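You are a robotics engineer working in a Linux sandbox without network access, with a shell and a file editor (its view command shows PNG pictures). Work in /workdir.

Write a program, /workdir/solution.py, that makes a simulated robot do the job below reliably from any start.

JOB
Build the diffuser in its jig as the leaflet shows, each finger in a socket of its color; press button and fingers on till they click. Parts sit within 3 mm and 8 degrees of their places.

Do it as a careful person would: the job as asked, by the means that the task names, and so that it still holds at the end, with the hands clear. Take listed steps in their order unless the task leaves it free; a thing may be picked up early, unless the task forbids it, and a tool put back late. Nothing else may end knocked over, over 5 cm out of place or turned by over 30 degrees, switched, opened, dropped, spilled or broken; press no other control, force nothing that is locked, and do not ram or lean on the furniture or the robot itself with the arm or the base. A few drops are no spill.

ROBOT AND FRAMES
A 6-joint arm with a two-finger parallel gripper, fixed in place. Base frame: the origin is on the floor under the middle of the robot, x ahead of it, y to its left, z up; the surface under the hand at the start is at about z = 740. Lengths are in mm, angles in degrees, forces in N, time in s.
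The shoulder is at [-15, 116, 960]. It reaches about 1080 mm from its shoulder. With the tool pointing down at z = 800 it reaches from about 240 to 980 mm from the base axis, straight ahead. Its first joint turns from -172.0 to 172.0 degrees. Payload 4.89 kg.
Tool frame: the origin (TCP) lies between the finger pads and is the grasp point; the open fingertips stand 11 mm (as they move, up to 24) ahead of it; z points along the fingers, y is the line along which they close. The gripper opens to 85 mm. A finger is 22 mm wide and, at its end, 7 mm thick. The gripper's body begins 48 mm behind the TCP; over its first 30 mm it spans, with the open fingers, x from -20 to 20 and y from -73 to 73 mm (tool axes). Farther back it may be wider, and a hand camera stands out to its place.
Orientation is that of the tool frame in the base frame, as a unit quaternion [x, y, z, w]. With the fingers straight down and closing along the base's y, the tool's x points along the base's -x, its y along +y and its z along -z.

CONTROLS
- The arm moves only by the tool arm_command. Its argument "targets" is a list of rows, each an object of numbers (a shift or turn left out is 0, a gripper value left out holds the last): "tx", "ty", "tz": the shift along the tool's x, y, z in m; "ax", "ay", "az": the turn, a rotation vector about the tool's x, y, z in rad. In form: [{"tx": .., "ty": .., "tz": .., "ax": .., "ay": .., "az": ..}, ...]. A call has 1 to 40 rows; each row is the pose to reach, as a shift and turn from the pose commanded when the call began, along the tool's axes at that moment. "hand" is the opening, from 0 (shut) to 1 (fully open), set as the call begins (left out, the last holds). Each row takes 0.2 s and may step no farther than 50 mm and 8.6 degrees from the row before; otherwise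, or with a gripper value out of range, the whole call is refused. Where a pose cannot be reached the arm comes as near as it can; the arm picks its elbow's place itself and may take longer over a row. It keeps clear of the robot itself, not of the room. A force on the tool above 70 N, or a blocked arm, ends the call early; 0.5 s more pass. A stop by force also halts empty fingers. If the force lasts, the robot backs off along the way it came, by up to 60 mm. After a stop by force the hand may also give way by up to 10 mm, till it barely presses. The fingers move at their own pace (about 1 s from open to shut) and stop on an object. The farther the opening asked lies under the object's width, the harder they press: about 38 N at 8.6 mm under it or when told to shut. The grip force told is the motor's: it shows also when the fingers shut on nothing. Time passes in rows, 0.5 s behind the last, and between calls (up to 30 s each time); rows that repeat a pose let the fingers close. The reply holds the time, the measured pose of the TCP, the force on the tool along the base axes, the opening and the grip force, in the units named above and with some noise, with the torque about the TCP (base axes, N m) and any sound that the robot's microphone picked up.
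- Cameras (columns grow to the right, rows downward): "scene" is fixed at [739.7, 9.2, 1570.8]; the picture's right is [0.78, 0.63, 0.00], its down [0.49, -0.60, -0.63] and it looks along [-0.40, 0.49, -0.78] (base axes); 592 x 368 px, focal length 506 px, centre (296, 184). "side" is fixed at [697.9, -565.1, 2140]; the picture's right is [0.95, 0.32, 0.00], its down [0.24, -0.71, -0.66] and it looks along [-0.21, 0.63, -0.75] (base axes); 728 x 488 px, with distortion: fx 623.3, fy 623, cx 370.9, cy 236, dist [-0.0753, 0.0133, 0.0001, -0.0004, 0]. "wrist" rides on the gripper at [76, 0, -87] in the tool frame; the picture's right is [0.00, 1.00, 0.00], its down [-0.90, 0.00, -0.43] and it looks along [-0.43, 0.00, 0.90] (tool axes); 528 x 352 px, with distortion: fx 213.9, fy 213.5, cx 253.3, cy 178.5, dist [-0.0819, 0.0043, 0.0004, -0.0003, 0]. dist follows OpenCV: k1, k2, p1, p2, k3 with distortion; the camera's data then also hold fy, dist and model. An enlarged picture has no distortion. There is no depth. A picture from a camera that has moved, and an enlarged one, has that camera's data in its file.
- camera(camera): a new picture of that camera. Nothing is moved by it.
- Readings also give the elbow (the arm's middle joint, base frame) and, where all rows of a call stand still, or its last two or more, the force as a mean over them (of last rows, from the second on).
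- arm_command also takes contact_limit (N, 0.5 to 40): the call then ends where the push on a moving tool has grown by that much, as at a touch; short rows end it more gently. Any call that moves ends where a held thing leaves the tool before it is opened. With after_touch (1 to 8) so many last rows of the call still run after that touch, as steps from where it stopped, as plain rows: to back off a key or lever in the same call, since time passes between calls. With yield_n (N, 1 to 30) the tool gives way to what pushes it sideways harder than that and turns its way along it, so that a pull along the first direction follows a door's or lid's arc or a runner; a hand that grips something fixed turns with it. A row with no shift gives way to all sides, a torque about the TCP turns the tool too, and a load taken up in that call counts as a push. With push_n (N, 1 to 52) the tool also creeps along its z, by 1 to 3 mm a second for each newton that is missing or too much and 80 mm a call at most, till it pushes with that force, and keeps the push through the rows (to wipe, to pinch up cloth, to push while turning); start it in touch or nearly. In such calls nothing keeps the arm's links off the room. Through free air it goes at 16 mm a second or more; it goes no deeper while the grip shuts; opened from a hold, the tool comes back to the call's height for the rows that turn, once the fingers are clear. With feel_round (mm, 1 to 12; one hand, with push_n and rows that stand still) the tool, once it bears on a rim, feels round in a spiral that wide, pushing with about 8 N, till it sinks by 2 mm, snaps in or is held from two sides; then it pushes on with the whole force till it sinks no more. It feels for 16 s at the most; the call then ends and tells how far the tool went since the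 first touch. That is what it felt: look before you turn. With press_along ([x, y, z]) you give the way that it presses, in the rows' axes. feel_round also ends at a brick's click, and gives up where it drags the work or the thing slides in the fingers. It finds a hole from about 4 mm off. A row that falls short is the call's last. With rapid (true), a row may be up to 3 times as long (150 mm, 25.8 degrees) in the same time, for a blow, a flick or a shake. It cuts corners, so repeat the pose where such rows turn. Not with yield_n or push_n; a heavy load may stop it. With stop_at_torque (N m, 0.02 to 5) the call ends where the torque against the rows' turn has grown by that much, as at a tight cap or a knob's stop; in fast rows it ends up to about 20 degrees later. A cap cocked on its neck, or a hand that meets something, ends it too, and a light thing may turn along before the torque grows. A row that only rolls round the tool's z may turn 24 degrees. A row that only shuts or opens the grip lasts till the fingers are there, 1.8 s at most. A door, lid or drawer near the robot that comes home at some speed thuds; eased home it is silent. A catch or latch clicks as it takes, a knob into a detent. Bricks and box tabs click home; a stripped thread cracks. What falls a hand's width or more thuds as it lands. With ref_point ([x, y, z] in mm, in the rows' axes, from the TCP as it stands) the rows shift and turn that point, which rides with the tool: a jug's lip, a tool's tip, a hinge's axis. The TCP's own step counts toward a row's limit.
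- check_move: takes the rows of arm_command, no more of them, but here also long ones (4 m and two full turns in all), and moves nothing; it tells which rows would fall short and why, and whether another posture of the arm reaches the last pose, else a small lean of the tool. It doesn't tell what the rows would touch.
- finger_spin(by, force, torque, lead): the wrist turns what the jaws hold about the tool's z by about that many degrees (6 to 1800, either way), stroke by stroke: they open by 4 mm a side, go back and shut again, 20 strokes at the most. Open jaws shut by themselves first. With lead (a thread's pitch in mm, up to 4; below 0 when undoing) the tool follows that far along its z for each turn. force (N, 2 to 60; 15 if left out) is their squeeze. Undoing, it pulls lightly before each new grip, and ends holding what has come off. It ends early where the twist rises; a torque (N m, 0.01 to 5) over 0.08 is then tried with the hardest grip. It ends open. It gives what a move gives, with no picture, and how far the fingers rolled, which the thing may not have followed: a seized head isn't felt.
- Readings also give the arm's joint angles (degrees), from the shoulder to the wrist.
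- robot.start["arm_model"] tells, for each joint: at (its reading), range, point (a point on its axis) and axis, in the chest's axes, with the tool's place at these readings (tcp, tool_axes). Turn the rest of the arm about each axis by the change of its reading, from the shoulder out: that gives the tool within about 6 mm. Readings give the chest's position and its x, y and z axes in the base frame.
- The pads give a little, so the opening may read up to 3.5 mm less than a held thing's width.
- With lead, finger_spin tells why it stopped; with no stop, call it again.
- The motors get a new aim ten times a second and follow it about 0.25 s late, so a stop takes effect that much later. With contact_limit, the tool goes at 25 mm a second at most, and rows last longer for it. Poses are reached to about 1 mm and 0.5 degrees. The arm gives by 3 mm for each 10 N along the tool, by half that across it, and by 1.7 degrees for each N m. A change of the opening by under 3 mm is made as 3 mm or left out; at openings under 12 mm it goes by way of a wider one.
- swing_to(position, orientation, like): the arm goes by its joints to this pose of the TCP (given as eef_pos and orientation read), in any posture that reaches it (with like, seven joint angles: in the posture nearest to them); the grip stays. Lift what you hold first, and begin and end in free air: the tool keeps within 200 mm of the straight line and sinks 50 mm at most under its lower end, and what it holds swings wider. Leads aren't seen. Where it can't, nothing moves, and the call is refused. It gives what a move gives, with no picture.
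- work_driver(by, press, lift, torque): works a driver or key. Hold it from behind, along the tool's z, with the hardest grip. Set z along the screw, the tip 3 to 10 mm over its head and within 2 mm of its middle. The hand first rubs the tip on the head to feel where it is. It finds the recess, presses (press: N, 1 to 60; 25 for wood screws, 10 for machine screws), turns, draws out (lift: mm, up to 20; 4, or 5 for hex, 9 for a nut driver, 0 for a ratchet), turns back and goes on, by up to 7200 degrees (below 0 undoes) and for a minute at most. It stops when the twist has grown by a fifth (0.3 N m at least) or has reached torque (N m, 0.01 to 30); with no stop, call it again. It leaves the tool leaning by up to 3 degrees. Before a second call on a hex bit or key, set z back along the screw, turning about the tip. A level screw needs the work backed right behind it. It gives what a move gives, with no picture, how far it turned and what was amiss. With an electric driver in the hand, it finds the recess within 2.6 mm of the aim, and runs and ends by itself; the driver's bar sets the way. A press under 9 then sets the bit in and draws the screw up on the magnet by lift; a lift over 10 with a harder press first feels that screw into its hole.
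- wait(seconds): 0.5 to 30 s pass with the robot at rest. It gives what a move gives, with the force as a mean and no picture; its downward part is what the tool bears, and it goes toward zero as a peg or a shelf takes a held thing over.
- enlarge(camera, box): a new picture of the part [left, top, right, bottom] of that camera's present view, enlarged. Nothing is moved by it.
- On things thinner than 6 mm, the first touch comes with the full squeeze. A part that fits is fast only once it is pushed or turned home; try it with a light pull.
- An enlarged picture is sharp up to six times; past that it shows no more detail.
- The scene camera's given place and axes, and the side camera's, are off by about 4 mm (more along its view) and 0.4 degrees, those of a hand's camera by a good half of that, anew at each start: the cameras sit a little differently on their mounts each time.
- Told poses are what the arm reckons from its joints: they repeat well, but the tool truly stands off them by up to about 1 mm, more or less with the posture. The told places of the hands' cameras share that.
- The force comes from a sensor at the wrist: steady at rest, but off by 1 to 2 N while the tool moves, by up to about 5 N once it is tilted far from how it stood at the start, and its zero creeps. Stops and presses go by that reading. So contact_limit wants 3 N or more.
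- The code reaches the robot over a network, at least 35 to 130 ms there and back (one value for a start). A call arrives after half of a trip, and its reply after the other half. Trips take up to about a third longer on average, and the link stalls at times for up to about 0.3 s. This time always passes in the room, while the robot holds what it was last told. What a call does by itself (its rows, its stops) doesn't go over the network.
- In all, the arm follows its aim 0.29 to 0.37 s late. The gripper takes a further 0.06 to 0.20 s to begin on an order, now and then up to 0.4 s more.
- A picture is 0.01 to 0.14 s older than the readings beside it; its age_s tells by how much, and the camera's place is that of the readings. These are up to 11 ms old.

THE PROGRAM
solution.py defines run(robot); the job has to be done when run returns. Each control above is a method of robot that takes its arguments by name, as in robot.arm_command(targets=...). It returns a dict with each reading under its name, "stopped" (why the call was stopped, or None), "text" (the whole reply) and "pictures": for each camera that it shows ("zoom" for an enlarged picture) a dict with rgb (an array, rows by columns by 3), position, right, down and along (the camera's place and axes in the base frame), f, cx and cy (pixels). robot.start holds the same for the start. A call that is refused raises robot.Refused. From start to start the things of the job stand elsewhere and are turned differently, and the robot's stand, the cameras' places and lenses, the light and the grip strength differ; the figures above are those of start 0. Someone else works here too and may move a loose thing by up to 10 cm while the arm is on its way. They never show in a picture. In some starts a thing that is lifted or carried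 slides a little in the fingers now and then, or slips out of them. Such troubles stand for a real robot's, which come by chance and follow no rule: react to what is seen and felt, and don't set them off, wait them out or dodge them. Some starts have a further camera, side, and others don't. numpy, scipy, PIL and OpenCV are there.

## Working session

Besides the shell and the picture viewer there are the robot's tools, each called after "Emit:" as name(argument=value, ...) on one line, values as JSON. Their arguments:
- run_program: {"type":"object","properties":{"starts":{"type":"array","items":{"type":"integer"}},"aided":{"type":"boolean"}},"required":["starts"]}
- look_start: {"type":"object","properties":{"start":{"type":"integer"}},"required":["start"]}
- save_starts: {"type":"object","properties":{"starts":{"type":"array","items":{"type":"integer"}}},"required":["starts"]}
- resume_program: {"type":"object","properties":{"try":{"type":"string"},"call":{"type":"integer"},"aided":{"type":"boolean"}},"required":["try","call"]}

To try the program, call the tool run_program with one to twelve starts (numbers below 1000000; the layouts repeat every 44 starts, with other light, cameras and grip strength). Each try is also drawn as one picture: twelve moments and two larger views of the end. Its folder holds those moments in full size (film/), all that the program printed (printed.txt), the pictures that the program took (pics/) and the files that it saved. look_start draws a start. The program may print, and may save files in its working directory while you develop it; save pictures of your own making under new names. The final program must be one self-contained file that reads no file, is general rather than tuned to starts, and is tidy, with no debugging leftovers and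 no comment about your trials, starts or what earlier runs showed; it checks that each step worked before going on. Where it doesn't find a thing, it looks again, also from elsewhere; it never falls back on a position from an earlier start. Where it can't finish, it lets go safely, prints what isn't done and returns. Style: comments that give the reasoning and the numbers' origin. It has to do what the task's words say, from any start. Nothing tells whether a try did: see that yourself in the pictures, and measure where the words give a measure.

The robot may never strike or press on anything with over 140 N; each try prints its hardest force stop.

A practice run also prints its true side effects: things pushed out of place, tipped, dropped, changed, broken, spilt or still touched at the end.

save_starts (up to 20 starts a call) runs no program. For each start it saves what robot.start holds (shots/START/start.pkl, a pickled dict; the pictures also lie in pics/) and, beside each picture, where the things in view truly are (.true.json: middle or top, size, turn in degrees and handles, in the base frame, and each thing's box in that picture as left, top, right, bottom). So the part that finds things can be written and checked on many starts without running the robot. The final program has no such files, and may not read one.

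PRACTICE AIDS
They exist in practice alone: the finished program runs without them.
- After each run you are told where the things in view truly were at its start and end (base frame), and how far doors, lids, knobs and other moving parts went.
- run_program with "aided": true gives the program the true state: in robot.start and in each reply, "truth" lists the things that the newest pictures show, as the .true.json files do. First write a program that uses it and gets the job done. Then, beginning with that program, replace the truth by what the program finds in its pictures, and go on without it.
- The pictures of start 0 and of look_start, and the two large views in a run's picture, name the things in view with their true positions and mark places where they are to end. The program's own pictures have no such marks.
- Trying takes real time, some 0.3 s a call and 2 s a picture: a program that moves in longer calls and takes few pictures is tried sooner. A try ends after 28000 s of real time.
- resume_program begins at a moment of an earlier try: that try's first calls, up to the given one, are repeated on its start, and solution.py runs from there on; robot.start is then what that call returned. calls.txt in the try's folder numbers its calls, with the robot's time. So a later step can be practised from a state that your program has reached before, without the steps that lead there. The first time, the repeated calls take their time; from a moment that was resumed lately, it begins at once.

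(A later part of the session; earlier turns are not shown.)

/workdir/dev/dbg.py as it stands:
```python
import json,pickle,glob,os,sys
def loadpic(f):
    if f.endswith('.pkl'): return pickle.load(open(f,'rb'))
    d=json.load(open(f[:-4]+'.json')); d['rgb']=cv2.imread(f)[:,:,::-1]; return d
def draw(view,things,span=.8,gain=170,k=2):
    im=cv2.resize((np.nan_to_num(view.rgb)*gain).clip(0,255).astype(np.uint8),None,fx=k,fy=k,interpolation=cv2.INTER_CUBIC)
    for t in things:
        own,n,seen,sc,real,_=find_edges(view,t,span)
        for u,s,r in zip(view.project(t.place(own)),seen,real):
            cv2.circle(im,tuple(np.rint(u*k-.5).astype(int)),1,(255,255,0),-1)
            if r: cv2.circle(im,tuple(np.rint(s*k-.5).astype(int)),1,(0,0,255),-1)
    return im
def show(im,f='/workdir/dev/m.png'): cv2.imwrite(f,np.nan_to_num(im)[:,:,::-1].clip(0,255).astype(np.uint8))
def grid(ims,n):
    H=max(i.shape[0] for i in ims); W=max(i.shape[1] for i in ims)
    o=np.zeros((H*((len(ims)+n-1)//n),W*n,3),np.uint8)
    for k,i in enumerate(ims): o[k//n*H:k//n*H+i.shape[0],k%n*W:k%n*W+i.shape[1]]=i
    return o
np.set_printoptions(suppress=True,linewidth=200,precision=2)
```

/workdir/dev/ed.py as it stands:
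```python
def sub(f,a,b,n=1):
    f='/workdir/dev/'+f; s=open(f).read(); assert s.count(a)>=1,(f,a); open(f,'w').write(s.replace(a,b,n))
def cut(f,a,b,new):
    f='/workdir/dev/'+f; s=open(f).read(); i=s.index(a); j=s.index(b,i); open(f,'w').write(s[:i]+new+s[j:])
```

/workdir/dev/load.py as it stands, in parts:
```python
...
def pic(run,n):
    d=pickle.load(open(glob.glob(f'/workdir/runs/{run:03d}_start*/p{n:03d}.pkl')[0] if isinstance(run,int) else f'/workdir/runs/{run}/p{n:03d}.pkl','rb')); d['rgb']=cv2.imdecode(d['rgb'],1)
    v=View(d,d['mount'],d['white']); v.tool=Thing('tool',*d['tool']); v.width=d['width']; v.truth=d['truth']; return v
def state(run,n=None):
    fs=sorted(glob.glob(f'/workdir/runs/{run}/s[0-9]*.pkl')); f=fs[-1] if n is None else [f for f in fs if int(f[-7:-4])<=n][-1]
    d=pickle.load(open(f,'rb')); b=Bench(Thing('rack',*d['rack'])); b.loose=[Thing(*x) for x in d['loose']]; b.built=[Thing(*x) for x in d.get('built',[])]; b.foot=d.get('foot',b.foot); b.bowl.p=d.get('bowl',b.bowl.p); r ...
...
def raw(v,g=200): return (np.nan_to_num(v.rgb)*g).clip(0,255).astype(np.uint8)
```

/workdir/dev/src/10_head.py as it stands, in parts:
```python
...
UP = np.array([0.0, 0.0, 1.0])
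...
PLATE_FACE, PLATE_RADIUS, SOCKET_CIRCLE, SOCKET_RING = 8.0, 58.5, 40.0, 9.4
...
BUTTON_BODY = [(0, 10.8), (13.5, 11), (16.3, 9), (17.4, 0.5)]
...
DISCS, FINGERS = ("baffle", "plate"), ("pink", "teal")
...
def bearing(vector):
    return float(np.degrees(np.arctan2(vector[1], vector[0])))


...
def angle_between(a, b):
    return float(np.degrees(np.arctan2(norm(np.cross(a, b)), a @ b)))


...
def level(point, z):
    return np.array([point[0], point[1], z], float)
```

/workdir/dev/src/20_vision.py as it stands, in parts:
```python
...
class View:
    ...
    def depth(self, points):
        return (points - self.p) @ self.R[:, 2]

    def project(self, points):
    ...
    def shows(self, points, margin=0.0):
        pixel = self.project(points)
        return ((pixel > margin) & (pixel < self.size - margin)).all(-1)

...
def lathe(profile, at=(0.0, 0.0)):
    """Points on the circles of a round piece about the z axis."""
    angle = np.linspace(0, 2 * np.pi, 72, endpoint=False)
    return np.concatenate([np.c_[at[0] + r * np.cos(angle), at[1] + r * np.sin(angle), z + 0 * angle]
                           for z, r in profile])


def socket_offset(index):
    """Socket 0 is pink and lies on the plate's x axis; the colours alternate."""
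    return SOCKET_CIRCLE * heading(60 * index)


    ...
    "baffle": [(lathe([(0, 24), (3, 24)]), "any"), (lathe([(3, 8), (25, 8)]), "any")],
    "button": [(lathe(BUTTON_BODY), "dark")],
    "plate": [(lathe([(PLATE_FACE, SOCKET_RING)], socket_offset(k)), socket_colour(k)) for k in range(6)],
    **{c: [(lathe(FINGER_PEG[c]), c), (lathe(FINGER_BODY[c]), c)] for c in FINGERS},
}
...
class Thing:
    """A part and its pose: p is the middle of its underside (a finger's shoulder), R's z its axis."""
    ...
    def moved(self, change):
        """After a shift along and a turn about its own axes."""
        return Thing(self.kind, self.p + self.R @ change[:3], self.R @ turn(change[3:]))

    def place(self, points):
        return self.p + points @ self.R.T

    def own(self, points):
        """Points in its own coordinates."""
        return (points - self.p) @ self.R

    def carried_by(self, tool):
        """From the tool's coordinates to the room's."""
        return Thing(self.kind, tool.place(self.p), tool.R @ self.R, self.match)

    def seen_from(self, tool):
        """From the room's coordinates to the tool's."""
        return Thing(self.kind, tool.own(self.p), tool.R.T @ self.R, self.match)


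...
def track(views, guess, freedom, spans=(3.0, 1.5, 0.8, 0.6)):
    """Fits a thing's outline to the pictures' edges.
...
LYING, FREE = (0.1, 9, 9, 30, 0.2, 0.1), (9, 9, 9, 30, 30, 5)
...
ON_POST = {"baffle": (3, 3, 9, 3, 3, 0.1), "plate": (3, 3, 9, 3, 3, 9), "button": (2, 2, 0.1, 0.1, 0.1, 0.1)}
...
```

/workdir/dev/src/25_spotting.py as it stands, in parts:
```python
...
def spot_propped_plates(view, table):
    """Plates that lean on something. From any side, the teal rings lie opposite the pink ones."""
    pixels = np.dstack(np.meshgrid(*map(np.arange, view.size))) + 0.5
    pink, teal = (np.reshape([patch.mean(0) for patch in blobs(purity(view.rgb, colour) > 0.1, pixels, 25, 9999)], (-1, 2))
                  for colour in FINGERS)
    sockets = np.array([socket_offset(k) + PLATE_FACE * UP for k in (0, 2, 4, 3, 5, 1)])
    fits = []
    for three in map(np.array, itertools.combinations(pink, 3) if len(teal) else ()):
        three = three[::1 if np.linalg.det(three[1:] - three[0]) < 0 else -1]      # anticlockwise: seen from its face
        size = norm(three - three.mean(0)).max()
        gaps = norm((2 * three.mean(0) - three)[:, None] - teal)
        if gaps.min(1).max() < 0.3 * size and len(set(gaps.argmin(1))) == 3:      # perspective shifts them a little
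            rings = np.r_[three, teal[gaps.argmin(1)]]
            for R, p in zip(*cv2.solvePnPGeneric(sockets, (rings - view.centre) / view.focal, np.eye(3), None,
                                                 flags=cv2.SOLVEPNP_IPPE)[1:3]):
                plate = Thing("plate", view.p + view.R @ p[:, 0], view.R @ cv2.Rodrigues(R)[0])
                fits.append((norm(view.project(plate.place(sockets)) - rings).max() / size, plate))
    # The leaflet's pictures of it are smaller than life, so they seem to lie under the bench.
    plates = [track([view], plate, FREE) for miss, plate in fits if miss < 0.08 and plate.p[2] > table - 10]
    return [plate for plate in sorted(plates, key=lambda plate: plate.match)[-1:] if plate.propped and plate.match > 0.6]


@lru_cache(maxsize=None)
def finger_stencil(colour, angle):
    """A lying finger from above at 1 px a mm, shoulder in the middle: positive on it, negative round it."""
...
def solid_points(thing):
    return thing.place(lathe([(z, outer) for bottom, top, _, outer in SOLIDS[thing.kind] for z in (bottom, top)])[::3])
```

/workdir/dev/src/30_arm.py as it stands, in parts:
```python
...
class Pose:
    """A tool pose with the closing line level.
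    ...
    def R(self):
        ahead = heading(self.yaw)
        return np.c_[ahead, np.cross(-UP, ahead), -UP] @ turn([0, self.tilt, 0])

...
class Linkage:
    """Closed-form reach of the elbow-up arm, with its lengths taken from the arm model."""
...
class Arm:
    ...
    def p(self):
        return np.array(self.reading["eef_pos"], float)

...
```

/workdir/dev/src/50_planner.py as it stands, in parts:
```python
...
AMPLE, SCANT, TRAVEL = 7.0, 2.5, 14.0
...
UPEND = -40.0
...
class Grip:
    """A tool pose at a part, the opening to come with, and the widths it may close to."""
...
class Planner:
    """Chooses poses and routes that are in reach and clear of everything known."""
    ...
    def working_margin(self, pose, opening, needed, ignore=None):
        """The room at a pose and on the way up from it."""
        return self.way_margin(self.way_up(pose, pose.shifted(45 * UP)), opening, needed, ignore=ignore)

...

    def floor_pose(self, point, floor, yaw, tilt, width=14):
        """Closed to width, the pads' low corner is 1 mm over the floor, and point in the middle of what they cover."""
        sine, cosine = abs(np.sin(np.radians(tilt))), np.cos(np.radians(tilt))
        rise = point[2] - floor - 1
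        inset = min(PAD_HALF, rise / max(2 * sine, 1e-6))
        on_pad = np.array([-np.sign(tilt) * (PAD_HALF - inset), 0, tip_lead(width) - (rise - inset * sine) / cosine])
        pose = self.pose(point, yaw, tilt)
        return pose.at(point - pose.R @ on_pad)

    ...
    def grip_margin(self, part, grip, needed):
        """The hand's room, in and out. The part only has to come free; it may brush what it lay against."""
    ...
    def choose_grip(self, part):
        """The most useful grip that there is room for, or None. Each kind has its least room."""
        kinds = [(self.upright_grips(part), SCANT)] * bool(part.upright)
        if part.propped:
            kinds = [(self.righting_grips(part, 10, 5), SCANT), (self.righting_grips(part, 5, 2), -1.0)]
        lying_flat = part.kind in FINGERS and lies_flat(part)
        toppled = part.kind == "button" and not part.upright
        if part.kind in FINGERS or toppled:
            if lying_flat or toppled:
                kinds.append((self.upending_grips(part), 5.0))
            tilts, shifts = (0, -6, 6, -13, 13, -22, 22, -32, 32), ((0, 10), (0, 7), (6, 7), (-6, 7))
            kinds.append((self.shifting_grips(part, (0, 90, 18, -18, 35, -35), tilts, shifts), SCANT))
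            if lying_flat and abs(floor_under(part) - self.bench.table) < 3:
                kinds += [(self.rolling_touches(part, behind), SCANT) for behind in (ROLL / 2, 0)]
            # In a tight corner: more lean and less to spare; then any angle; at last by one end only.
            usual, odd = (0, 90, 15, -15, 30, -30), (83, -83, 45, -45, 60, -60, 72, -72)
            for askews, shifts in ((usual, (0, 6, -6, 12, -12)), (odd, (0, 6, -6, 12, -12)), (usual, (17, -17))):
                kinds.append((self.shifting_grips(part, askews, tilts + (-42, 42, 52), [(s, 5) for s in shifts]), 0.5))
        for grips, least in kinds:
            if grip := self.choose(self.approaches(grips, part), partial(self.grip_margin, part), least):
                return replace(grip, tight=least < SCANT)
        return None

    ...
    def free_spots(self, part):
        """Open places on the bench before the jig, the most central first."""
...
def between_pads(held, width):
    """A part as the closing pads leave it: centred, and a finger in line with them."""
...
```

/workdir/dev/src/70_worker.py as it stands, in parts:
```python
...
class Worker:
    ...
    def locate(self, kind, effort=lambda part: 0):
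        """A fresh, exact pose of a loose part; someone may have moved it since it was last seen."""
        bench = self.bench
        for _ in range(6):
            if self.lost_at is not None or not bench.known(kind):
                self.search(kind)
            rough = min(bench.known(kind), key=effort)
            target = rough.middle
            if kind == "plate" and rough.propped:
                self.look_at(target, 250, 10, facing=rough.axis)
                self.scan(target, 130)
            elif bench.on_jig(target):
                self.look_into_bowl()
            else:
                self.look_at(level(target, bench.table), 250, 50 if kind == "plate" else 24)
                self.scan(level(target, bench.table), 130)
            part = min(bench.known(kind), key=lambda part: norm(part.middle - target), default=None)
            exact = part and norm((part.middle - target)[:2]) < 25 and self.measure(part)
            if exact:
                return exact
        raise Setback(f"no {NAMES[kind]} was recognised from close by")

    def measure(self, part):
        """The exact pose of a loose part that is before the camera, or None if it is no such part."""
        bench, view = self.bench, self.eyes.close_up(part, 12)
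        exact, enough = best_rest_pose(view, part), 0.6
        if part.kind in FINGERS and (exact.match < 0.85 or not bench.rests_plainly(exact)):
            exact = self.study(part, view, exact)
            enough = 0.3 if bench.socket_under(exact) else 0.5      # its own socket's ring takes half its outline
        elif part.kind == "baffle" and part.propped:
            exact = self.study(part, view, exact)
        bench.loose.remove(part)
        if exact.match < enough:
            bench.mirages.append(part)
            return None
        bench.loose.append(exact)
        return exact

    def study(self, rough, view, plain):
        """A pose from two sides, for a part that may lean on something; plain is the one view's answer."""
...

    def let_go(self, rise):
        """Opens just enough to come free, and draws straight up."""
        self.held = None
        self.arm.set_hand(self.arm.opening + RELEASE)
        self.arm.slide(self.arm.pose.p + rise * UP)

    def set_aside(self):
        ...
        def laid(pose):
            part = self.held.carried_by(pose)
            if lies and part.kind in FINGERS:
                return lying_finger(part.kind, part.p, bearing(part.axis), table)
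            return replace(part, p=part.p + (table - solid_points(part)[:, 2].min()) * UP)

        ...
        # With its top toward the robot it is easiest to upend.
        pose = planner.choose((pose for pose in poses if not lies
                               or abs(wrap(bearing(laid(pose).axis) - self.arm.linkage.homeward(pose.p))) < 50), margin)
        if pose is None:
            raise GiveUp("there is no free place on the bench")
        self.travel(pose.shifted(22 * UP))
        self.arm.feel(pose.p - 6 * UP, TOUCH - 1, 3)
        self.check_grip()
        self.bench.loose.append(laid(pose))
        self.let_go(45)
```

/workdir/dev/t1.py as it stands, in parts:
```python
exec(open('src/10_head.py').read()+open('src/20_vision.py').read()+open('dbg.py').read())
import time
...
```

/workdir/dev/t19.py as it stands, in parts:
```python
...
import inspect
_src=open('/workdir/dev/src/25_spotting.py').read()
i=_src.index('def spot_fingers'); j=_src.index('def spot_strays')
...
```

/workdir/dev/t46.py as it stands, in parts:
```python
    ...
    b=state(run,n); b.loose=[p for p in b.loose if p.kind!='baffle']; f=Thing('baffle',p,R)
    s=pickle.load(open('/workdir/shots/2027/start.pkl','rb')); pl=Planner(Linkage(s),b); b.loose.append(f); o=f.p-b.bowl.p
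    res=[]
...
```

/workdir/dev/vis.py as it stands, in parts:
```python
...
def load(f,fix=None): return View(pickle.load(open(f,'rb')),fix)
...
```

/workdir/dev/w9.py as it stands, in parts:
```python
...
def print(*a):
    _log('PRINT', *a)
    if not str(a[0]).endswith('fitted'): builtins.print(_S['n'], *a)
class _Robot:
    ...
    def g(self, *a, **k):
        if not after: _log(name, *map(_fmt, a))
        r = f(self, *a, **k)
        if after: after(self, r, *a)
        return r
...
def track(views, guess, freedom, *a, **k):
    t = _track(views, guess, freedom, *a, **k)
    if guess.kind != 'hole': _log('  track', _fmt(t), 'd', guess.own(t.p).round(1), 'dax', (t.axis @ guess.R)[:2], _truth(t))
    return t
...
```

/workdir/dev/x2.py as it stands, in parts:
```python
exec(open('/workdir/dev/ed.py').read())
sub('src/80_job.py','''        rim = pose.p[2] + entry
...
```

Emit:
run_program(starts=[2002,2010,2009,2039,2041,2012], aided=true)

```text
start 2002: the program ran to its end; ended at 284 s after 182 calls; force stops 0; side effects: none; picture: runs/050_start2002/film.png
truly, at the start (base frame, mm): air baffle middle [213.0, 500.0, 752.0], turned -118.0 degrees; face plate middle [400.0, 733.0, 751.0], turned -48.0 degrees; center button middle [348.0, 445.0, 749.0], turned 158.0 degrees; long finger middle [672.0, 403.0, 747.0], turned -57.0 degrees; long finger middle [528.0, 627.0, 747.0], turned -133.0 degrees; long finger middle [296.0, 663.0, 747.0], turned -137.0 degrees; short finger middle [324.0, 333.0, 747.0], turned 160.0 degrees; short finger middle [603.0, 556.0, 747.0], turned 35.0 degrees; short finger middle [300.0, 498.0, 747.0], turned 11.0 degrees; red gift box back wall middle [574.0, 98.0, 741.0], turned to -0.0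 degrees (shut 90.0, open 0.0); red gift box right back ear middle [661.0, 181.0, 741.0], turned to 0.0 degrees (shut 90.0, open 0.0); red gift box lid middle [510.0, 162.0, 741.0], turned to -0.0 degrees (shut 90.0, open 0.0); red gift box right lid wing middle [584.0, 240.0, 741.0], turned to 0.0 degrees (shut 90.0, open 0.0); red gift box middle [641.0, 31.0, 741.0], turned 45.0 degrees; red gift box right side middle [726.0, 116.0, 741.0], turned to -0.0 degrees (shut 90.0, open 0.0); folding brush middle [695.0, 271.0, 750.0], turned -42.0 degrees
truly, at the end (base frame, mm): air baffle middle [456.0, 555.0, 809.0], turned -136.0 degrees; face plate middle [495.0, 675.0, 751.0], turned -88.0 degrees; center button middle [348.0, 445.0, 749.0], turned 158.0 degrees; long finger middle [672.0, 403.0, 747.0], turned -57.0 degrees; long finger middle [541.0, 575.0, 747.0], turned -95.0 degrees; long finger middle [296.0, 663.0, 747.0], turned -137.0 degrees; short finger middle [324.0, 333.0, 747.0], turned 160.0 degrees; short finger middle [603.0, 556.0, 747.0], turned 35.0 degrees; short finger middle [300.0, 498.0, 747.0], turned 11.0 degrees; diffuser bowl middle [456.0, 554.0, 796.0], turned -44.0 degrees; red gift box lid flap middle [450.0, 222.0, 741.0], turned to -0.0 degrees (shut 90.0, open 0.0); lamp lens middle [179.0, 652.0, 753.0], turned -45.0 degrees; medium roller middle [229.0, 703.0, 771.0], turned -45.0 degrees; red gift box lid middle [510.0, 162.0, 741.0], turned to -0.0 degrees (shut 90.0, open 0.0); red gift box right lid wing middle [584.0, 240.0, 741.0], turned to 0.0 degrees (shut 90.0, open 0.0); red gift box left lid wing middle [432.0, 87.0, 741.0], turned to 0.0 degrees (shut 90.0, open 0.0)
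truly, parts that move: red gift box back wall turns from 90 (shut) to 0 (open) degrees: -0 at the start, -0 to -0 on the way, -0 at the end; red gift box right back ear turns from 90 (shut) to 0 (open) degrees: 0 at the start, 0 to 0 on the way, 0 at the end; red gift box lid turns from 90 (shut) to 0 (open) degrees: -0 at the start, -0 to -0 on the way, -0 at the end; red gift box right lid wing turns from 90 (shut) to 0 (open) degrees: 0 at the start, 0 to 0 on the way, 0 at the end; red gift box right side turns from 90 (shut) to 0 (open) degrees: -0 at the start, -0 to -0 on the way, -0 at the end; red gift box lid flap turns from 90 (shut) to 0 (open) degrees: -0 at the start, -0 to -0 on the way, -0 at the end; red gift box left lid wing turns from 90 (shut) to 0 (open) degrees: 0 at the start, 0 to 0 on the way, 0 at the end
58 DROP plate [-32.  15. 147.] tilt 1
62 trying again: the face plate slipped out of the hand
181 Stopped: DEV no face plate was recognised from close by. Not fitted: face plate, centre button, long finger, long finger, long finger, short finger, short finger, short finger.

start 2010: the program ran to its end; ended at 141 s after 89 calls; force stops 0; side effects: none; picture: runs/050_start2010/film.png
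truly, at the start (base frame, mm): air baffle middle [498.0, 471.0, 752.0], turned 140.0 degrees; face plate middle [465.0, 698.0, 751.0], turned 46.0 degrees; center button middle [368.0, 624.0, 749.0], turned 121.0 degrees; long finger middle [449.0, 542.0, 747.0], turned 126.0 degrees; long finger middle [362.0, 440.0, 747.0], turned -179.0 degrees; long finger middle [771.0, 433.0, 747.0], turned -19.0 degrees; short finger middle [578.0, 388.0, 747.0], turned 155.0 degrees; short finger middle [712.0, 390.0, 747.0], turned -7.0 degrees; short finger middle [401.0, 392.0, 747.0], turned 63.0 degrees; red gift box left lid wing middle [538.0, 123.0, 741.0], turned to 0.0 degrees (shut 90.0, open 0.0); red gift box lid flap middle [556.0, 257.0, 741.0], turned to -0.0 degrees (shut 90.0, open 0.0); red gift box lid middle [616.0, 197.0, 741.0], turned to -0.0 degrees (shut 90.0, open 0.0); red gift box left back ear middle [597.0, 47.0, 741.0], turned to 0.0 degrees (shut 90.0, open 0.0); red gift box back wall middle [680.0, 133.0, 741.0], turned to -0.0 degrees (shut 90.0, open 0.0); red gift box right lid wing middle [690.0, 276.0, 741.0], turned to 0.0 degrees (shut 90.0, open 0.0)
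truly, at the end (base frame, mm): air baffle middle [562.0, 590.0, 809.0], turned 142.0 degrees; face plate middle [562.0, 590.0, 830.0], turned 75.0 degrees; center button middle [368.0, 624.0, 749.0], turned 121.0 degrees; long finger middle [449.0, 542.0, 747.0], turned 126.0 degrees; long finger middle [362.0, 440.0, 747.0], turned -179.0 degrees; long finger middle [771.0, 433.0, 747.0], turned -19.0 degrees; short finger middle [578.0, 388.0, 747.0], turned 155.0 degrees; short finger middle [712.0, 390.0, 747.0], turned -7.0 degrees; short finger middle [401.0, 392.0, 747.0], turned 63.0 degrees; diffuser bowl middle [562.0, 590.0, 796.0], turned -45.0 degrees; red gift box lid flap middle [556.0, 257.0, 741.0], turned to -0.0 degrees (shut 90.0, open 0.0); lamp lens middle [285.0, 687.0, 753.0], turned -45.0 degrees; medium roller middle [336.0, 738.0, 771.0], turned -45.0 degrees; red gift box lid middle [616.0, 197.0, 741.0], turned to -0.0 degrees (shut 90.0, open 0.0); red gift box right lid wing middle [690.0, 276.0, 741.0], turned to 0.0 degrees (shut 90.0, open 0.0); red gift box left lid wing middle [538.0, 123.0, 741.0], turned to 0.0 degrees (shut 90.0, open 0.0)
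truly, parts that move: red gift box left lid wing turns from 90 (shut) to 0 (open) degrees: 0 at the start, 0 to 0 on the way, 0 at the end; red gift box lid flap turns from 90 (shut) to 0 (open) degrees: -0 at the start, -0 to -0 on the way, -0 at the end; red gift box lid turns from 90 (shut) to 0 (open) degrees: -0 at the start, -0 to -0 on the way, -0 at the end; red gift box left back ear turns from 90 (shut) to 0 (open) degrees: 0 at the start, 0 to 0 on the way, 0 at the end; red gift box back wall turns from 90 (shut) to 0 (open) degrees: -0 at the start, -0 to -0 on the way, -0 at the end; red gift box right lid wing turns from 90 (shut) to 0 (open) degrees: 0 at the start, 0 to 0 on the way, 0 at the end; red gift box right back ear turns from 90 (shut) to 0 (open) degrees: 0 at the start, 0 to 0 on the way, 0 at the end
60 DROP plate [-51.   2. 143.] tilt 1
64 trying again: the face plate slipped out of the hand

start 2009: the program ran to its end; ended at 277 s after 172 calls; force stops 0; side effects: none; picture: runs/050_start2009/film.png
truly, at the start (base frame, mm): air baffle middle [338.0, 560.0, 752.0], turned -176.0 degrees; face plate middle [398.0, 700.0, 751.0], turned -53.0 degrees; center button middle [219.0, 572.0, 749.0], turned -35.0 degrees; long finger middle [410.0, 444.0, 747.0], turned -158.0 degrees; long finger middle [428.0, 505.0, 747.0], turned -152.0 degrees; long finger middle [477.0, 447.0, 747.0], turned 50.0 degrees; short finger middle [714.0, 410.0, 747.0], turned -93.0 degrees; short finger middle [632.0, 561.0, 747.0], turned -59.0 degrees; short finger middle [609.0, 650.0, 747.0], turned -16.0 degrees; diffuser bowl middle [491.0, 590.0, 796.0], turned -45.0 degrees; medium roller middle [265.0, 738.0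, 771.0], turned -45.0 degrees; lamp lens middle [214.0, 687.0, 753.0], turned -45.0 degrees; large roller middle [316.0, 789.0, 771.0], turned -45.0 degrees; small roller middle [221.0, 782.0, 771.0], turned -45.0 degrees; heat dial middle [170.0, 731.0, 748.0], turned -5.0 degrees; red gift box lid flap middle [485.0, 257.0, 741.0], turned to -0.0 degrees (shut 90.0, open 0.0)
truly, at the end (base frame, mm): air baffle middle [491.0, 590.0, 809.0], turned 173.0 degrees; face plate middle [346.0, 713.0, 751.0], turned 118.0 degrees; center button middle [219.0, 572.0, 749.0], turned -35.0 degrees; long finger middle [410.0, 444.0, 747.0], turned -158.0 degrees; long finger middle [428.0, 505.0, 747.0], turned -152.0 degrees; long finger middle [477.0, 447.0, 747.0], turned 50.0 degrees; short finger middle [714.0, 410.0, 747.0], turned -93.0 degrees; short finger middle [632.0, 561.0, 747.0], turned -59.0 degrees; short finger middle [609.0, 650.0, 747.0], turned -16.0 degrees; diffuser bowl middle [491.0, 590.0, 796.0], turned -46.0 degrees; red gift box lid flap middle [485.0, 257.0, 741.0], turned to -0.0 degrees (shut 90.0, open 0.0); lamp lens middle [214.0, 687.0, 753.0], turned -45.0 degrees; medium roller middle [265.0, 738.0, 771.0], turned -45.0 degrees; red gift box lid middle [545.0, 197.0, 741.0], turned to -0.0 degrees (shut 90.0, open 0.0); red gift box right lid wing middle [620.0, 276.0, 741.0], turned to 0.0 degrees (shut 90.0, open 0.0); red gift box left lid wing middle [467.0, 123.0, 741.0], turned to 0.0 degrees (shut 90.0, open 0.0)
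truly, parts that move: red gift box lid flap turns from 90 (shut) to 0 (open) degrees: -0 at the start, -0 to -0 on the way, -0 at the end; red gift box right lid wing turns from 90 (shut) to 0 (open) degrees: 0 at the start, 0 to 0 on the way, 0 at the end; red gift box right back ear turns from 90 (shut) to 0 (open) degrees: 0 at the start, 0 to 0 on the way, 0 at the end; red gift box lid turns from 90 (shut) to 0 (open) degrees: -0 at the start, -0 to -0 on the way, -0 at the end; red gift box back wall turns from 90 (shut) to 0 (open) degrees: -0 at the start, -0 to -0 on the way, -0 at the end; red gift box left lid wing turns from 90 (shut) to 0 (open) degrees: 0 at the start, 0 to 0 on the way, 0 at the end
58 DROP plate [-17.  -0. 149.] tilt 0
62 trying again: the face plate slipped out of the hand
171 Stopped: DEV no face plate was recognised from close by. Not fitted: face plate, centre button, long finger, long finger, long finger, short finger, short finger, short finger.

start 2039: the program ran to its end; ended at 430 s after 258 calls; force stops 0; side effects: none; picture: runs/050_start2039/film.png
truly, at the start (base frame, mm): air baffle middle [429.0, 729.0, 752.0], turned 51.0 degrees; face plate middle [284.0, 752.0, 751.0], turned -145.0 degrees; center button middle [269.0, 598.0, 749.0], turned 106.0 degrees; long finger middle [542.0, 616.0, 747.0], turned -16.0 degrees; long finger middle [558.0, 568.0, 747.0], turned -167.0 degrees; long finger middle [196.0, 561.0, 747.0], turned 92.0 degrees; short finger middle [553.0, 481.0, 747.0], turned 2.0 degrees; short finger middle [342.0, 388.0, 747.0], turned 106.0 degrees; short finger middle [251.0, 524.0, 747.0], turned 51.0 degrees; red gift box middle [570.0, 101.0, 741.0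], turned 45.0 degrees; red gift box front wall middle [638.0, 34.0, 741.0], turned to -0.0 degrees (shut 90.0, open 0.0); red gift box right side middle [655.0, 186.0, 741.0], turned to -0.0 degrees (shut 90.0, open 0.0); red gift box wall top middle [660.0, 11.0, 741.0], turned to -0.0 degrees (shut 90.0, open 0.0); red gift box right front ear middle [721.0, 121.0, 741.0], turned to -0.0 degrees (shut 90.0, open 0.0); red gift box back wall middle [503.0, 169.0, 741.0], turned to -0.0 degrees (shut 90.0, open 0.0); red gift box inner wall middle [683.0, -11.0, 741.0], turned to -0.0 degrees (shut 90.0, open 0.0)
truly, at the end (base frame, mm): air baffle middle [386.0, 626.0, 809.0], turned 50.0 degrees; face plate middle [261.0, 764.0, 751.0], turned -145.0 degrees; center button middle [269.0, 598.0, 749.0], turned 106.0 degrees; long finger middle [542.0, 616.0, 747.0], turned -16.0 degrees; long finger middle [558.0, 568.0, 747.0], turned -167.0 degrees; long finger middle [196.0, 561.0, 747.0], turned 92.0 degrees; short finger middle [553.0, 481.0, 747.0], turned 2.0 degrees; short finger middle [342.0, 388.0, 747.0], turned 106.0 degrees; short finger middle [251.0, 524.0, 747.0], turned 51.0 degrees; diffuser bowl middle [386.0, 625.0, 796.0], turned -45.0 degrees; red gift box lid flap middle [379.0, 293.0, 741.0], turned to -0.0 degrees (shut 90.0, open 0.0); lamp lens middle [108.0, 722.0, 753.0], turned -45.0 degrees; medium roller middle [159.0, 773.0, 771.0], turned -45.0 degrees; red gift box lid middle [439.0, 232.0, 741.0], turned to -0.0 degrees (shut 90.0, open 0.0); red gift box right lid wing middle [514.0, 311.0, 741.0], turned to 0.0 degrees (shut 90.0, open 0.0); red gift box left lid wing middle [361.0, 158.0, 741.0], turned to 0.0 degrees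 (shut 90.0, open 0.0)
truly, parts that move: red gift box front wall turns from 90 (shut) to 0 (open) degrees: -0 at the start, -0 to -0 on the way, -0 at the end; red gift box right side turns from 90 (shut) to 0 (open) degrees: -0 at the start, -0 to -0 on the way, -0 at the end; red gift box wall top turns from 90 (shut) to 0 (open) degrees: -0 at the start, -0 to -0 on the way, -0 at the end; red gift box right front ear turns from 90 (shut) to 0 (open) degrees: -0 at the start, -0 to -0 on the way, -0 at the end; red gift box back wall turns from 90 (shut) to 0 (open) degrees: -0 at the start, -0 to -0 on the way, -0 at the end; red gift box inner wall turns from 90 (shut) to 0 (open) degrees: -0 at the start, -0 to -0 on the way, -0 at the end; red gift box right lid wing turns from 90 (shut) to 0 (open) degrees: 0 at the start, 0 to 0 on the way, 0 at the end; red gift box lid flap turns from 90 (shut) to 0 (open) degrees: -0 at the start, -0 to -0 on the way, -0 at the end
64 DROP plate [-34.   3. 147.] tilt 1
68 trying again: the face plate slipped out of the hand
257 Stopped: DEV no face plate was recognised from close by. Not fitted: face plate, centre button, long finger, long finger, long finger, short finger, short finger, short finger.

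start 2041: the program ran to its end; ended at 163 s after 99 calls; force stops 0; side effects: none; picture: runs/050_start2041/film.png
truly, at the start (base frame, mm): air baffle middle [347.0, 383.0, 752.0], turned 173.0 degrees; face plate middle [299.0, 671.0, 751.0], turned -48.0 degrees; center button middle [400.0, 739.0, 749.0], turned -132.0 degrees; long finger middle [368.0, 493.0, 747.0], turned -103.0 degrees; long finger middle [701.0, 523.0, 747.0], turned -36.0 degrees; long finger middle [631.0, 630.0, 747.0], turned 53.0 degrees; short finger middle [631.0, 429.0, 747.0], turned 30.0 degrees; short finger middle [523.0, 715.0, 747.0], turned -22.0 degrees; short finger middle [467.0, 404.0, 747.0], turned 89.0 degrees; red gift box lid flap middle [450.0, 293.0, 741.0], turned to -0.0 degrees (shut 90.0, open 0.0); diffuser bowl middle [456.0, 626.0, 796.0], turned -45.0 degrees; red gift box left lid wing middle [432.0, 158.0, 741.0], turned to 0.0 degrees (shut 90.0, open 0.0); red gift box lid middle [510.0, 232.0, 741.0], turned to -0.0 degrees (shut 90.0, open 0.0)
truly, at the end (base frame, mm): air baffle middle [456.0, 626.0, 809.0], turned 177.0 degrees; face plate middle [456.0, 625.0, 830.0], turned -45.0 degrees; center button middle [400.0, 739.0, 749.0], turned -132.0 degrees; long finger middle [368.0, 493.0, 747.0], turned -103.0 degrees; long finger middle [701.0, 523.0, 747.0], turned -36.0 degrees; long finger middle [631.0, 630.0, 747.0], turned 53.0 degrees; short finger middle [631.0, 429.0, 747.0], turned 30.0 degrees; short finger middle [523.0, 715.0, 747.0], turned -22.0 degrees; short finger middle [467.0, 404.0, 747.0], turned 89.0 degrees; diffuser bowl middle [456.0, 626.0, 796.0], turned -45.0 degrees; red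 gift box lid flap middle [450.0, 293.0, 741.0], turned to -0.0 degrees (shut 90.0, open 0.0); lamp lens middle [179.0, 722.0, 753.0], turned -45.0 degrees; medium roller middle [229.0, 773.0, 771.0], turned -45.0 degrees; red gift box lid middle [510.0, 232.0, 741.0], turned to -0.0 degrees (shut 90.0, open 0.0); red gift box right lid wing middle [584.0, 311.0, 741.0], turned to 0.0 degrees (shut 90.0, open 0.0); red gift box left lid wing middle [432.0, 158.0, 741.0], turned to 0.0 degrees (shut 90.0, open 0.0)
truly, parts that move: red gift box lid flap turns from 90 (shut) to 0 (open) degrees: -0 at the start, -0 to -0 on the way, -0 at the end; red gift box left lid wing turns from 90 (shut) to 0 (open) degrees: 0 at the start, 0 to 0 on the way, 0 at the end; red gift box lid turns from 90 (shut) to 0 (open) degrees: -0 at the start, -0 to -0 on the way, -0 at the end; red gift box right lid wing turns from 90 (shut) to 0 (open) degrees: 0 at the start, 0 to 0 on the way, 0 at the end; red gift box right back ear turns from 90 (shut) to 0 (open) degrees: 0 at the start, 0 to 0 on the way, 0 at the end; red gift box back wall turns from 90 (shut) to 0 (open) degrees: -0 at the start, -0 to -0 on the way, -0 at the end; red gift box left back ear turns from 90 (shut) to 0 (open) degrees: 0 at the start, 0 to 0 on the way, 0 at the end
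58 DROP plate [ -7.  -4. 150.] tilt 1
62 trying again: the face plate slipped out of the hand
71 toppled plate [-13.  -9. 116.] 20 m 1.0
80 trying again: the face plate first had to be freed or turned over

start 2012: the program ran to its end; ended at 162 s after 101 calls; force stops 0; side effects: none; picture: runs/050_start2012/film.png
truly, at the start (base frame, mm): air baffle middle [232.0, 739.0, 752.0], turned 74.0 degrees; face plate middle [215.0, 552.0, 751.0], turned 163.0 degrees; center button middle [380.0, 484.0, 749.0], turned -5.0 degrees; long finger middle [538.0, 416.0, 747.0], turned 167.0 degrees; long finger middle [578.0, 497.0, 747.0], turned -5.0 degrees; long finger middle [281.0, 432.0, 747.0], turned -134.0 degrees; short finger middle [370.0, 383.0, 747.0], turned -167.0 degrees; short finger middle [474.0, 585.0, 747.0], turned 15.0 degrees; short finger middle [641.0, 570.0, 747.0], turned 142.0 degrees; red gift box lid flap middle [414.0, 328.0, 741.0], turned to -0.0 degrees (shut 90.0, open 0.0); diffuser bowl middle [421.0, 661.0, 796.0], turned -45.0 degrees; red gift box right lid wing middle [549.0, 346.0, 741.0], turned to 0.0 degrees (shut 90.0, open 0.0); red gift box lid middle [475.0, 268.0, 741.0], turned to -0.0 degrees (shut 90.0, open 0.0); red gift box left lid wing middle [396.0, 193.0, 741.0], turned to 0.0 degrees (shut 90.0, open 0.0); folding brush middle [660.0, 377.0, 750.0], turned -42.0 degrees; red gift box back wall middle [538.0, 204.0, 741.0], turned to -0.0 degrees (shut 90.0, open 0.0)
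truly, at the end (base frame, mm): air baffle middle [421.0, 661.0, 809.0], turned 28.0 degrees; face plate middle [281.0, 709.0, 751.0], turned -33.0 degrees; center button middle [380.0, 484.0, 749.0], turned -5.0 degrees; long finger middle [538.0, 416.0, 747.0], turned 167.0 degrees; long finger middle [578.0, 497.0, 747.0], turned -5.0 degrees; long finger middle [281.0, 432.0, 747.0], turned -134.0 degrees; short finger middle [370.0, 383.0, 747.0], turned -167.0 degrees; short finger middle [474.0, 585.0, 747.0], turned 15.0 degrees; short finger middle [641.0, 570.0, 747.0], turned 142.0 degrees; diffuser bowl middle [421.0, 661.0, 796.0], turned -46.0 degrees; red gift box lid flap middle [414.0, 328.0, 741.0], turned to -0.0 degrees (shut 90.0, open 0.0); lamp lens middle [143.0, 758.0, 753.0], turned -45.0 degrees; medium roller middle [194.0, 809.0, 771.0], turned -45.0 degrees; red gift box lid middle [475.0, 268.0, 741.0], turned to -0.0 degrees (shut 90.0, open 0.0); red gift box right lid wing middle [549.0, 346.0, 741.0], turned to 0.0 degrees (shut 90.0, open 0.0); red gift box left lid wing middle [396.0, 193.0, 741.0], turned to 0.0 degrees (shut 90.0, open 0.0)
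truly, parts that move: red gift box lid flap turns from 90 (shut) to 0 (open) degrees: -0 at the start, -0 to -0 on the way, -0 at the end; red gift box right lid wing turns from 90 (shut) to 0 (open) degrees: 0 at the start, 0 to 0 on the way, 0 at the end; red gift box lid turns from 90 (shut) to 0 (open) degrees: -0 at the start, -0 to -0 on the way, -0 at the end; red gift box left lid wing turns from 90 (shut) to 0 (open) degrees: 0 at the start, 0 to 0 on the way, 0 at the end; red gift box back wall turns from 90 (shut) to 0 (open) degrees: -0 at the start, -0 to -0 on the way, -0 at the end; red gift box right back ear turns from 90 (shut) to 0 (open) degrees: 0 at the start, 0 to 0 on the way, 0 at the end
58 trying again: the face plate slipped out of the hand
71 DROP plate [-26. -83. 131.] tilt 0
75 trying again: the face plate slipped out of the hand
100 Stopped: DEV no face plate was recognised from close by. Not fitted: face plate, centre button, long finger, long finger, long finger, short finger, short finger, short finger.
```

```bash
cd /workdir/dev; python3 - <<'E'
exec(open('/workdir/dev/load.py').read())
C=[]
for run,n0 in (('050_start2002',62),('050_start2009',62),('050_start2039',68),('050_start2012',75),('048_start2027',113),('048_start2050',160)):
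    fs=[int(f[-7:-4]) for f in sorted(glob.glob(f'/workdir/runs/{run}/p[0-9]*.pkl'))]; tl=None
    for n in [n for n in fs if n>n0]:
        v=pic(run,n); t=[x for x in v.truth if x['name']=='face plate']
        if t and v.shows(np.array(t[0]['centre']),40):
            c=np.array(t[0]['centre']); tl=t[0]['tilt']; C.append((angle_between(v.p-c,UP),v.focal[0]/v.depth(c),run,n))
    print(run,tl,state(run).station.own(c).round())
C.sort(key=lambda x:-x[0]*x[1]); print([(round(a),round(s,1),r,n) for a,s,r,n in C[:6]])
ims=[]
for a,s,run,n in C[:4]:
    v=pic(run,n); c=np.array([x for x in v.truth if x['name']=='face plate'][0]['centre']); u=v.project(c); h=int(75*s)
    im=cv2.copyMakeBorder(raw(v),h,h,h,h,0)[int(u[1]):int(u[1])+2*h,int(u[0]):int(u[0])+2*h]; ims.append(cv2.resize(im,(500,500),interpolation=cv2.INTER_CUBIC))
show(np.hstack(ims))
E
```

```text
050_start2002 180 [-57. 112.  12.]
050_start2009 180 [-190.  -16.   11.]
050_start2039 180 [-186.    9.   11.]
050_start2012 180 [-133.  -65.   11.]
048_start2027 180 [-182.  -24.   11.]
048_start2050 180 [-149.  100.   12.]
[(39, np.float64(0.9), '050_start2039', 219), (39, np.float64(0.9), '050_start2039', 255), (39, np.float64(0.9), '050_start2039', 111), (39, np.float64(0.9), '050_start2039', 147), (39, np.float64(0.9), '050_start2039', 183), (35, np.float64(1.0), '050_start2002', 119)]
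```

View /workdir/dev/m.png

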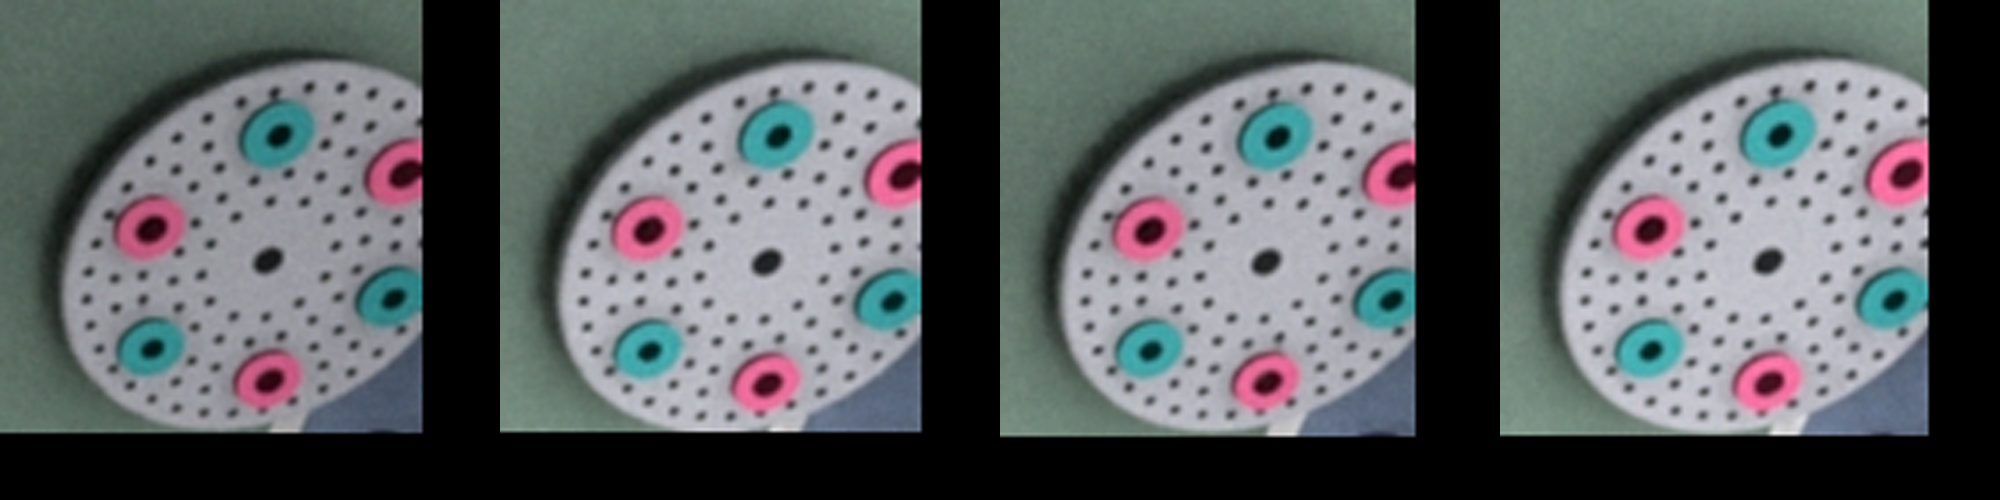

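```bash
cd /workdir/dev; python3 - <<'E'
exec(open('/workdir/dev/ed.py').read())
sub('src/20_vision.py','''    "button": [(lathe(BUTTON_BODY), "dark")],
''','''    "button": [(lathe(BUTTON_BODY), "dark")],
    "hub": [(lathe([(22, 12)]), "any")],
''')
cut('src/25_spotting.py','''    # The leaflet's pictures of it are smaller''','''@lru_cache''','''    # The leaflet's pictures of it are smaller than life, so they seem to lie under the bench.
    plates = [track([view], plate, FREE) for miss, plate in fits if miss < 0.08 and plate.p[2] > table - 10]
    best = max(plates, key=lambda plate: plate.match, default=None)
    return [best] if best and best.match > 0.6 and (best.propped or best.p[2] > table + 9) else []


''')
sub('src/25_spotting.py','''"""Plates that lean on something. From any side, the teal rings lie opposite the pink ones."""''','''"""A plate that is not flat on the bench. From any side, the teal rings lie opposite the pink ones."""''')
sub('src/70_worker.py','''            exact = self.study(part, view, exact)
        bench.loose.remove(part)
''','''            exact = self.study(part, view, exact)
        elif part.kind == "plate" and exact.p[2] > bench.table + 9:
            # Its underside has the same rings, but no hub.
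            if track([view], replace(exact, kind="hub"), ON_POST["button"]).match < 0.3:
                exact = replace(exact.moved(np.array([0, 0, PLATE_FACE, 180, 0, 0])), match=exact.match)
        bench.loose.remove(part)
''')
sub('src/70_worker.py','''facing=rough.axis)''','''facing=rough.axis * (1 if rough.lean < 135 else -1))''')
sub('src/50_planner.py','''    def floor_pose(''','''    def overturning_grips(self, plate):
        """On a plate that stands on its hub: by the end of a socket, which sticks out by 4 mm.

        Swung by 120 degrees, the plate hangs from there aslant, and settles on its underside.
        """
        for index, tilt in itertools.product(range(6), (-30, UPEND, -20)):
            end = plate.place(socket_offset(index))
            pose = self.floor_pose(end - 2 * UP, end[2] - 6, bearing(end - plate.p), tilt, 2 * SOCKET_RING)
            yield Grip(pose, 2 * SOCKET_RING + 8, [2 * SOCKET_RING], shifting=True, swing=120.0)

    def floor_pose(''')
sub('src/50_planner.py','''        if part.propped:
            kinds = [(''','''        if part.kind == "plate" and part.lean > 170:
            kinds = [(self.overturning_grips(part), SCANT)]
        elif part.propped:
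            kinds = [(''')
sub('src/70_worker.py','''    def let_go(self, rise):
        """Opens just enough to come free, and draws straight up."""
''','''    def let_go(self, distance, way=UP):
        """Opens just enough to come free, and draws straight back."""
''')
sub('src/70_worker.py','self.arm.pose.p + rise * UP)','self.arm.pose.p + distance * way)')
sub('src/70_worker.py','''            return replace(part, p=part.p + (table''','''            if part.kind in DISCS:
                return Thing(part.kind, level(part.p, table), np.eye(3))
            return replace(part, p=part.p + (table''')
sub('src/70_worker.py','''        self.bench.loose.append(laid(pose))
        self.let_go(45)
''','''        self.bench.loose.append(laid(pose))
        if hanging.kind in DISCS:       # it may lean on the fingers, which go out from under it
            self.let_go(80, -pose.R[:, 2])
        else:
            self.let_go(45)
''')
E
cat > t48.py <<'E'
exec(open('/workdir/dev/load.py').read())
s=pickle.load(open('/workdir/shots/2027/start.pkl','rb'))
for run,n0 in (('050_start2002',62),('050_start2009',62),('050_start2039',68),('050_start2012',75),('048_start2027',113),('048_start2050',160)):
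    fs=[int(f[-7:-4]) for f in sorted(glob.glob(f'/workdir/runs/{run}/p[0-9]*.pkl'))]; best=None; out=[]
    for n in [n for n in fs if n>n0][:25]:
        v=pic(run,n); t=[x for x in v.truth if x['name']=='face plate']
        if t and v.shows(np.array(t[0]['centre']),40):
            c=np.array(t[0]['centre']); b=state(run,n); r=spot_propped_plates(v,b.table)
            if r:
                p=r[0]; h=track([v],replace(p,kind='hub'),ON_POST['button']).match; f=p.moved(np.array([0,0,8,180,0,0])); out.append(((f.middle-c).round().tolist(),round(f.lean),round(h,2)))
                if best is None or v.focal[0]/v.depth(c)>best[0]: best=(v.focal[0]/v.depth(c),f,b)
            else: out.append(None)
    print(run,out[:6])
    _,f,b=best; b.loose=[p for p in b.loose if p.kind!='plate']+[f]; pl=Planner(Linkage(s),b); g=pl.choose_grip(f); print('  grip',g and (g.pose.tilt,round(g.pose.yaw),round(pl.grip_margin(f,g,-9),1)))
    if g:
        held=between_pads(f.seen_from(g.pose),19); b.loose.remove(f); tilt=g.pose.tilt+g.swing; hang=held.carried_by(Pose(np.zeros(3),0.,tilt)); height=-solid_points(hang)[:,2].min()
        ok=[(b.station.own(sp)[:2].round().tolist(),y) for sp in pl.free_spots(held)[:5] for y in range(0,360,20) if pl.working_margin(pl.pose(level(sp,b.table+height),y,tilt),26,3)>3]
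        print('  lean',round(hang.lean),'height',round(height),len(pl.free_spots(held)),ok[:9])
E
python3 t48.py
```

```text
050_start2002 [([-0.0, 0.0, -0.0], 180, 0.33), ([0.0, 0.0, -0.0], 180, 0.1), ([-0.0, 0.0, -0.0], 180, 0.08), ([0.0, -0.0, -0.0], 180, 0.36), None, ([0.0, -0.0, -0.0], 180, 0.35)]
  grip (-30, 122, np.float64(17.1))
  lean 60 height 78 9 [([-80.0, -290.0], 140), ([-80.0, -290.0], 160), ([-80.0, -290.0], 240), ([-80.0, -290.0], 320), ([-40.0, -330.0], 120), ([-40.0, -330.0], 140), ([-40.0, -330.0], 160), ([-40.0, -330.0], 180), ([-40.0, -330.0], 240)]
050_start2009 [([0.0, -0.0, -1.0], 180, 0.39), ([0.0, -0.0, -0.0], 180, 0.1), ([0.0, -0.0, 0.0], 180, 0.1), ([0.0, -0.0, -0.0], 180, 0.35), ([1.0, -0.0, -1.0], 180, 0.4), ([0.0, -0.0, -0.0], 180, 0.3)]
  grip (-30, 388, np.float64(23.0))
  lean 60 height 78 18 [([-40.0, -250.0], 140), ([-40.0, -250.0], 160), ([-0.0, -290.0], 140), ([-0.0, -290.0], 160), ([-0.0, -290.0], 260), ([40.0, -290.0], 120), ([40.0, -290.0], 140), ([40.0, -290.0], 160), ([40.0, -290.0], 260)]
050_start2039 [([-1.0, -1.0, -0.0], 180, 0.25), ([-1.0, -1.0, -0.0], 180, 0.15), ([-1.0, -0.0, -0.0], 180, 0.35), ([-0.0, -1.0, -0.0], 180, 0.41), ([-0.0, 0.0, -1.0], 180, 0.49), ([-1.0, -1.0, -0.0], 180, 0.11)]
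  grip (-30, 245, np.float64(27.9))
  lean 60 height 78 14 [([-0.0, -290.0], 140), ([-0.0, -290.0], 160), ([-0.0, -290.0], 260), ([-0.0, -290.0], 320), ([40.0, -290.0], 140), ([40.0, -290.0], 160), ([40.0, -290.0], 280), ([40.0, -290.0], 300), ([40.0, -290.0], 320)]
050_start2012 [([0.0, 0.0, -0.0], 180, 0.32), ([-0.0, 0.0, -0.0], 180, 0.09), ([-0.0, 0.0, 0.0], 180, 0.09), ([-0.0, 0.0, -0.0], 180, 0.1), ([-0.0, 0.0, -0.0], 180, 0.08), ([-0.0, 0.0, -0.0], 180, 0.1)]
  grip (-30, 237, np.float64(28.1))
  lean 60 height 78 17 [([-80.0, -250.0], 240), ([-80.0, -250.0], 320)]
048_start2027 [([0.0, 0.0, -0.0], 180, 0.22), ([0.0, 0.0, 0.0], 180, 0.12), ([0.0, 1.0, -0.0], 180, 0.1), ([-0.0, 0.0, 0.0], 180, 0.34), ([0.0, 1.0, -0.0], 180, 0.09), ([0.0, 1.0, -0.0], 180, 0.1)]
  grip (-30, 392, np.float64(25.7))
  lean 60 height 78 19 [([0.0, -290.0], 120), ([0.0, -290.0], 140), ([0.0, -290.0], 160), ([0.0, -290.0], 260), ([-40.0, -290.0], 140), ([-40.0, -290.0], 160), ([-40.0, -290.0], 320), ([40.0, -290.0], 120), ([40.0, -290.0], 140)]
048_start2050 [([-0.0, 0.0, -1.0], 180, 0.4), ([-0.0, 0.0, -0.0], 180, 0.08), ([-0.0, -0.0, -0.0], 180, 0.09), ([-0.0, 0.0, -0.0], 180, 0.33), ([0.0, 0.0, -1.0], 180, 0.38), ([0.0, 0.0, -0.0], 180, 0.32)]
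  grip (-30, 226, np.float64(20.1))
  lean 60 height 78 21 [([-40.0, -250.0], 140), ([-40.0, -250.0], 320), ([-80.0, -210.0], 240), ([-0.0, -290.0], 140), ([-0.0, -290.0], 160), ([-0.0, -290.0], 260), ([-0.0, -290.0], 320)]
```

```bash
cd /workdir/dev; sed -i 's/ON_POST\["button"\]).match < 0.3:/ON_POST["button"]).match < 0.4:/' src/70_worker.py; sed -i "s/if guess.kind != 'hole': _log('  track', _fmt(t), 'd', guess.own(t.p).round(1), 'dax', (t.axis @ guess.R)\[:2\], _truth(t))/if guess.kind != 'hole': _log('  track', _fmt(t), 'd', guess.own(t.p).round(1), 'dax', (t.axis @ guess.R)[:2], _truth(t) if t.kind != 'hub' else '')/" w9.py wrap.py; ./mk.sh w9.py
```

```text
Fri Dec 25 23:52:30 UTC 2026
```

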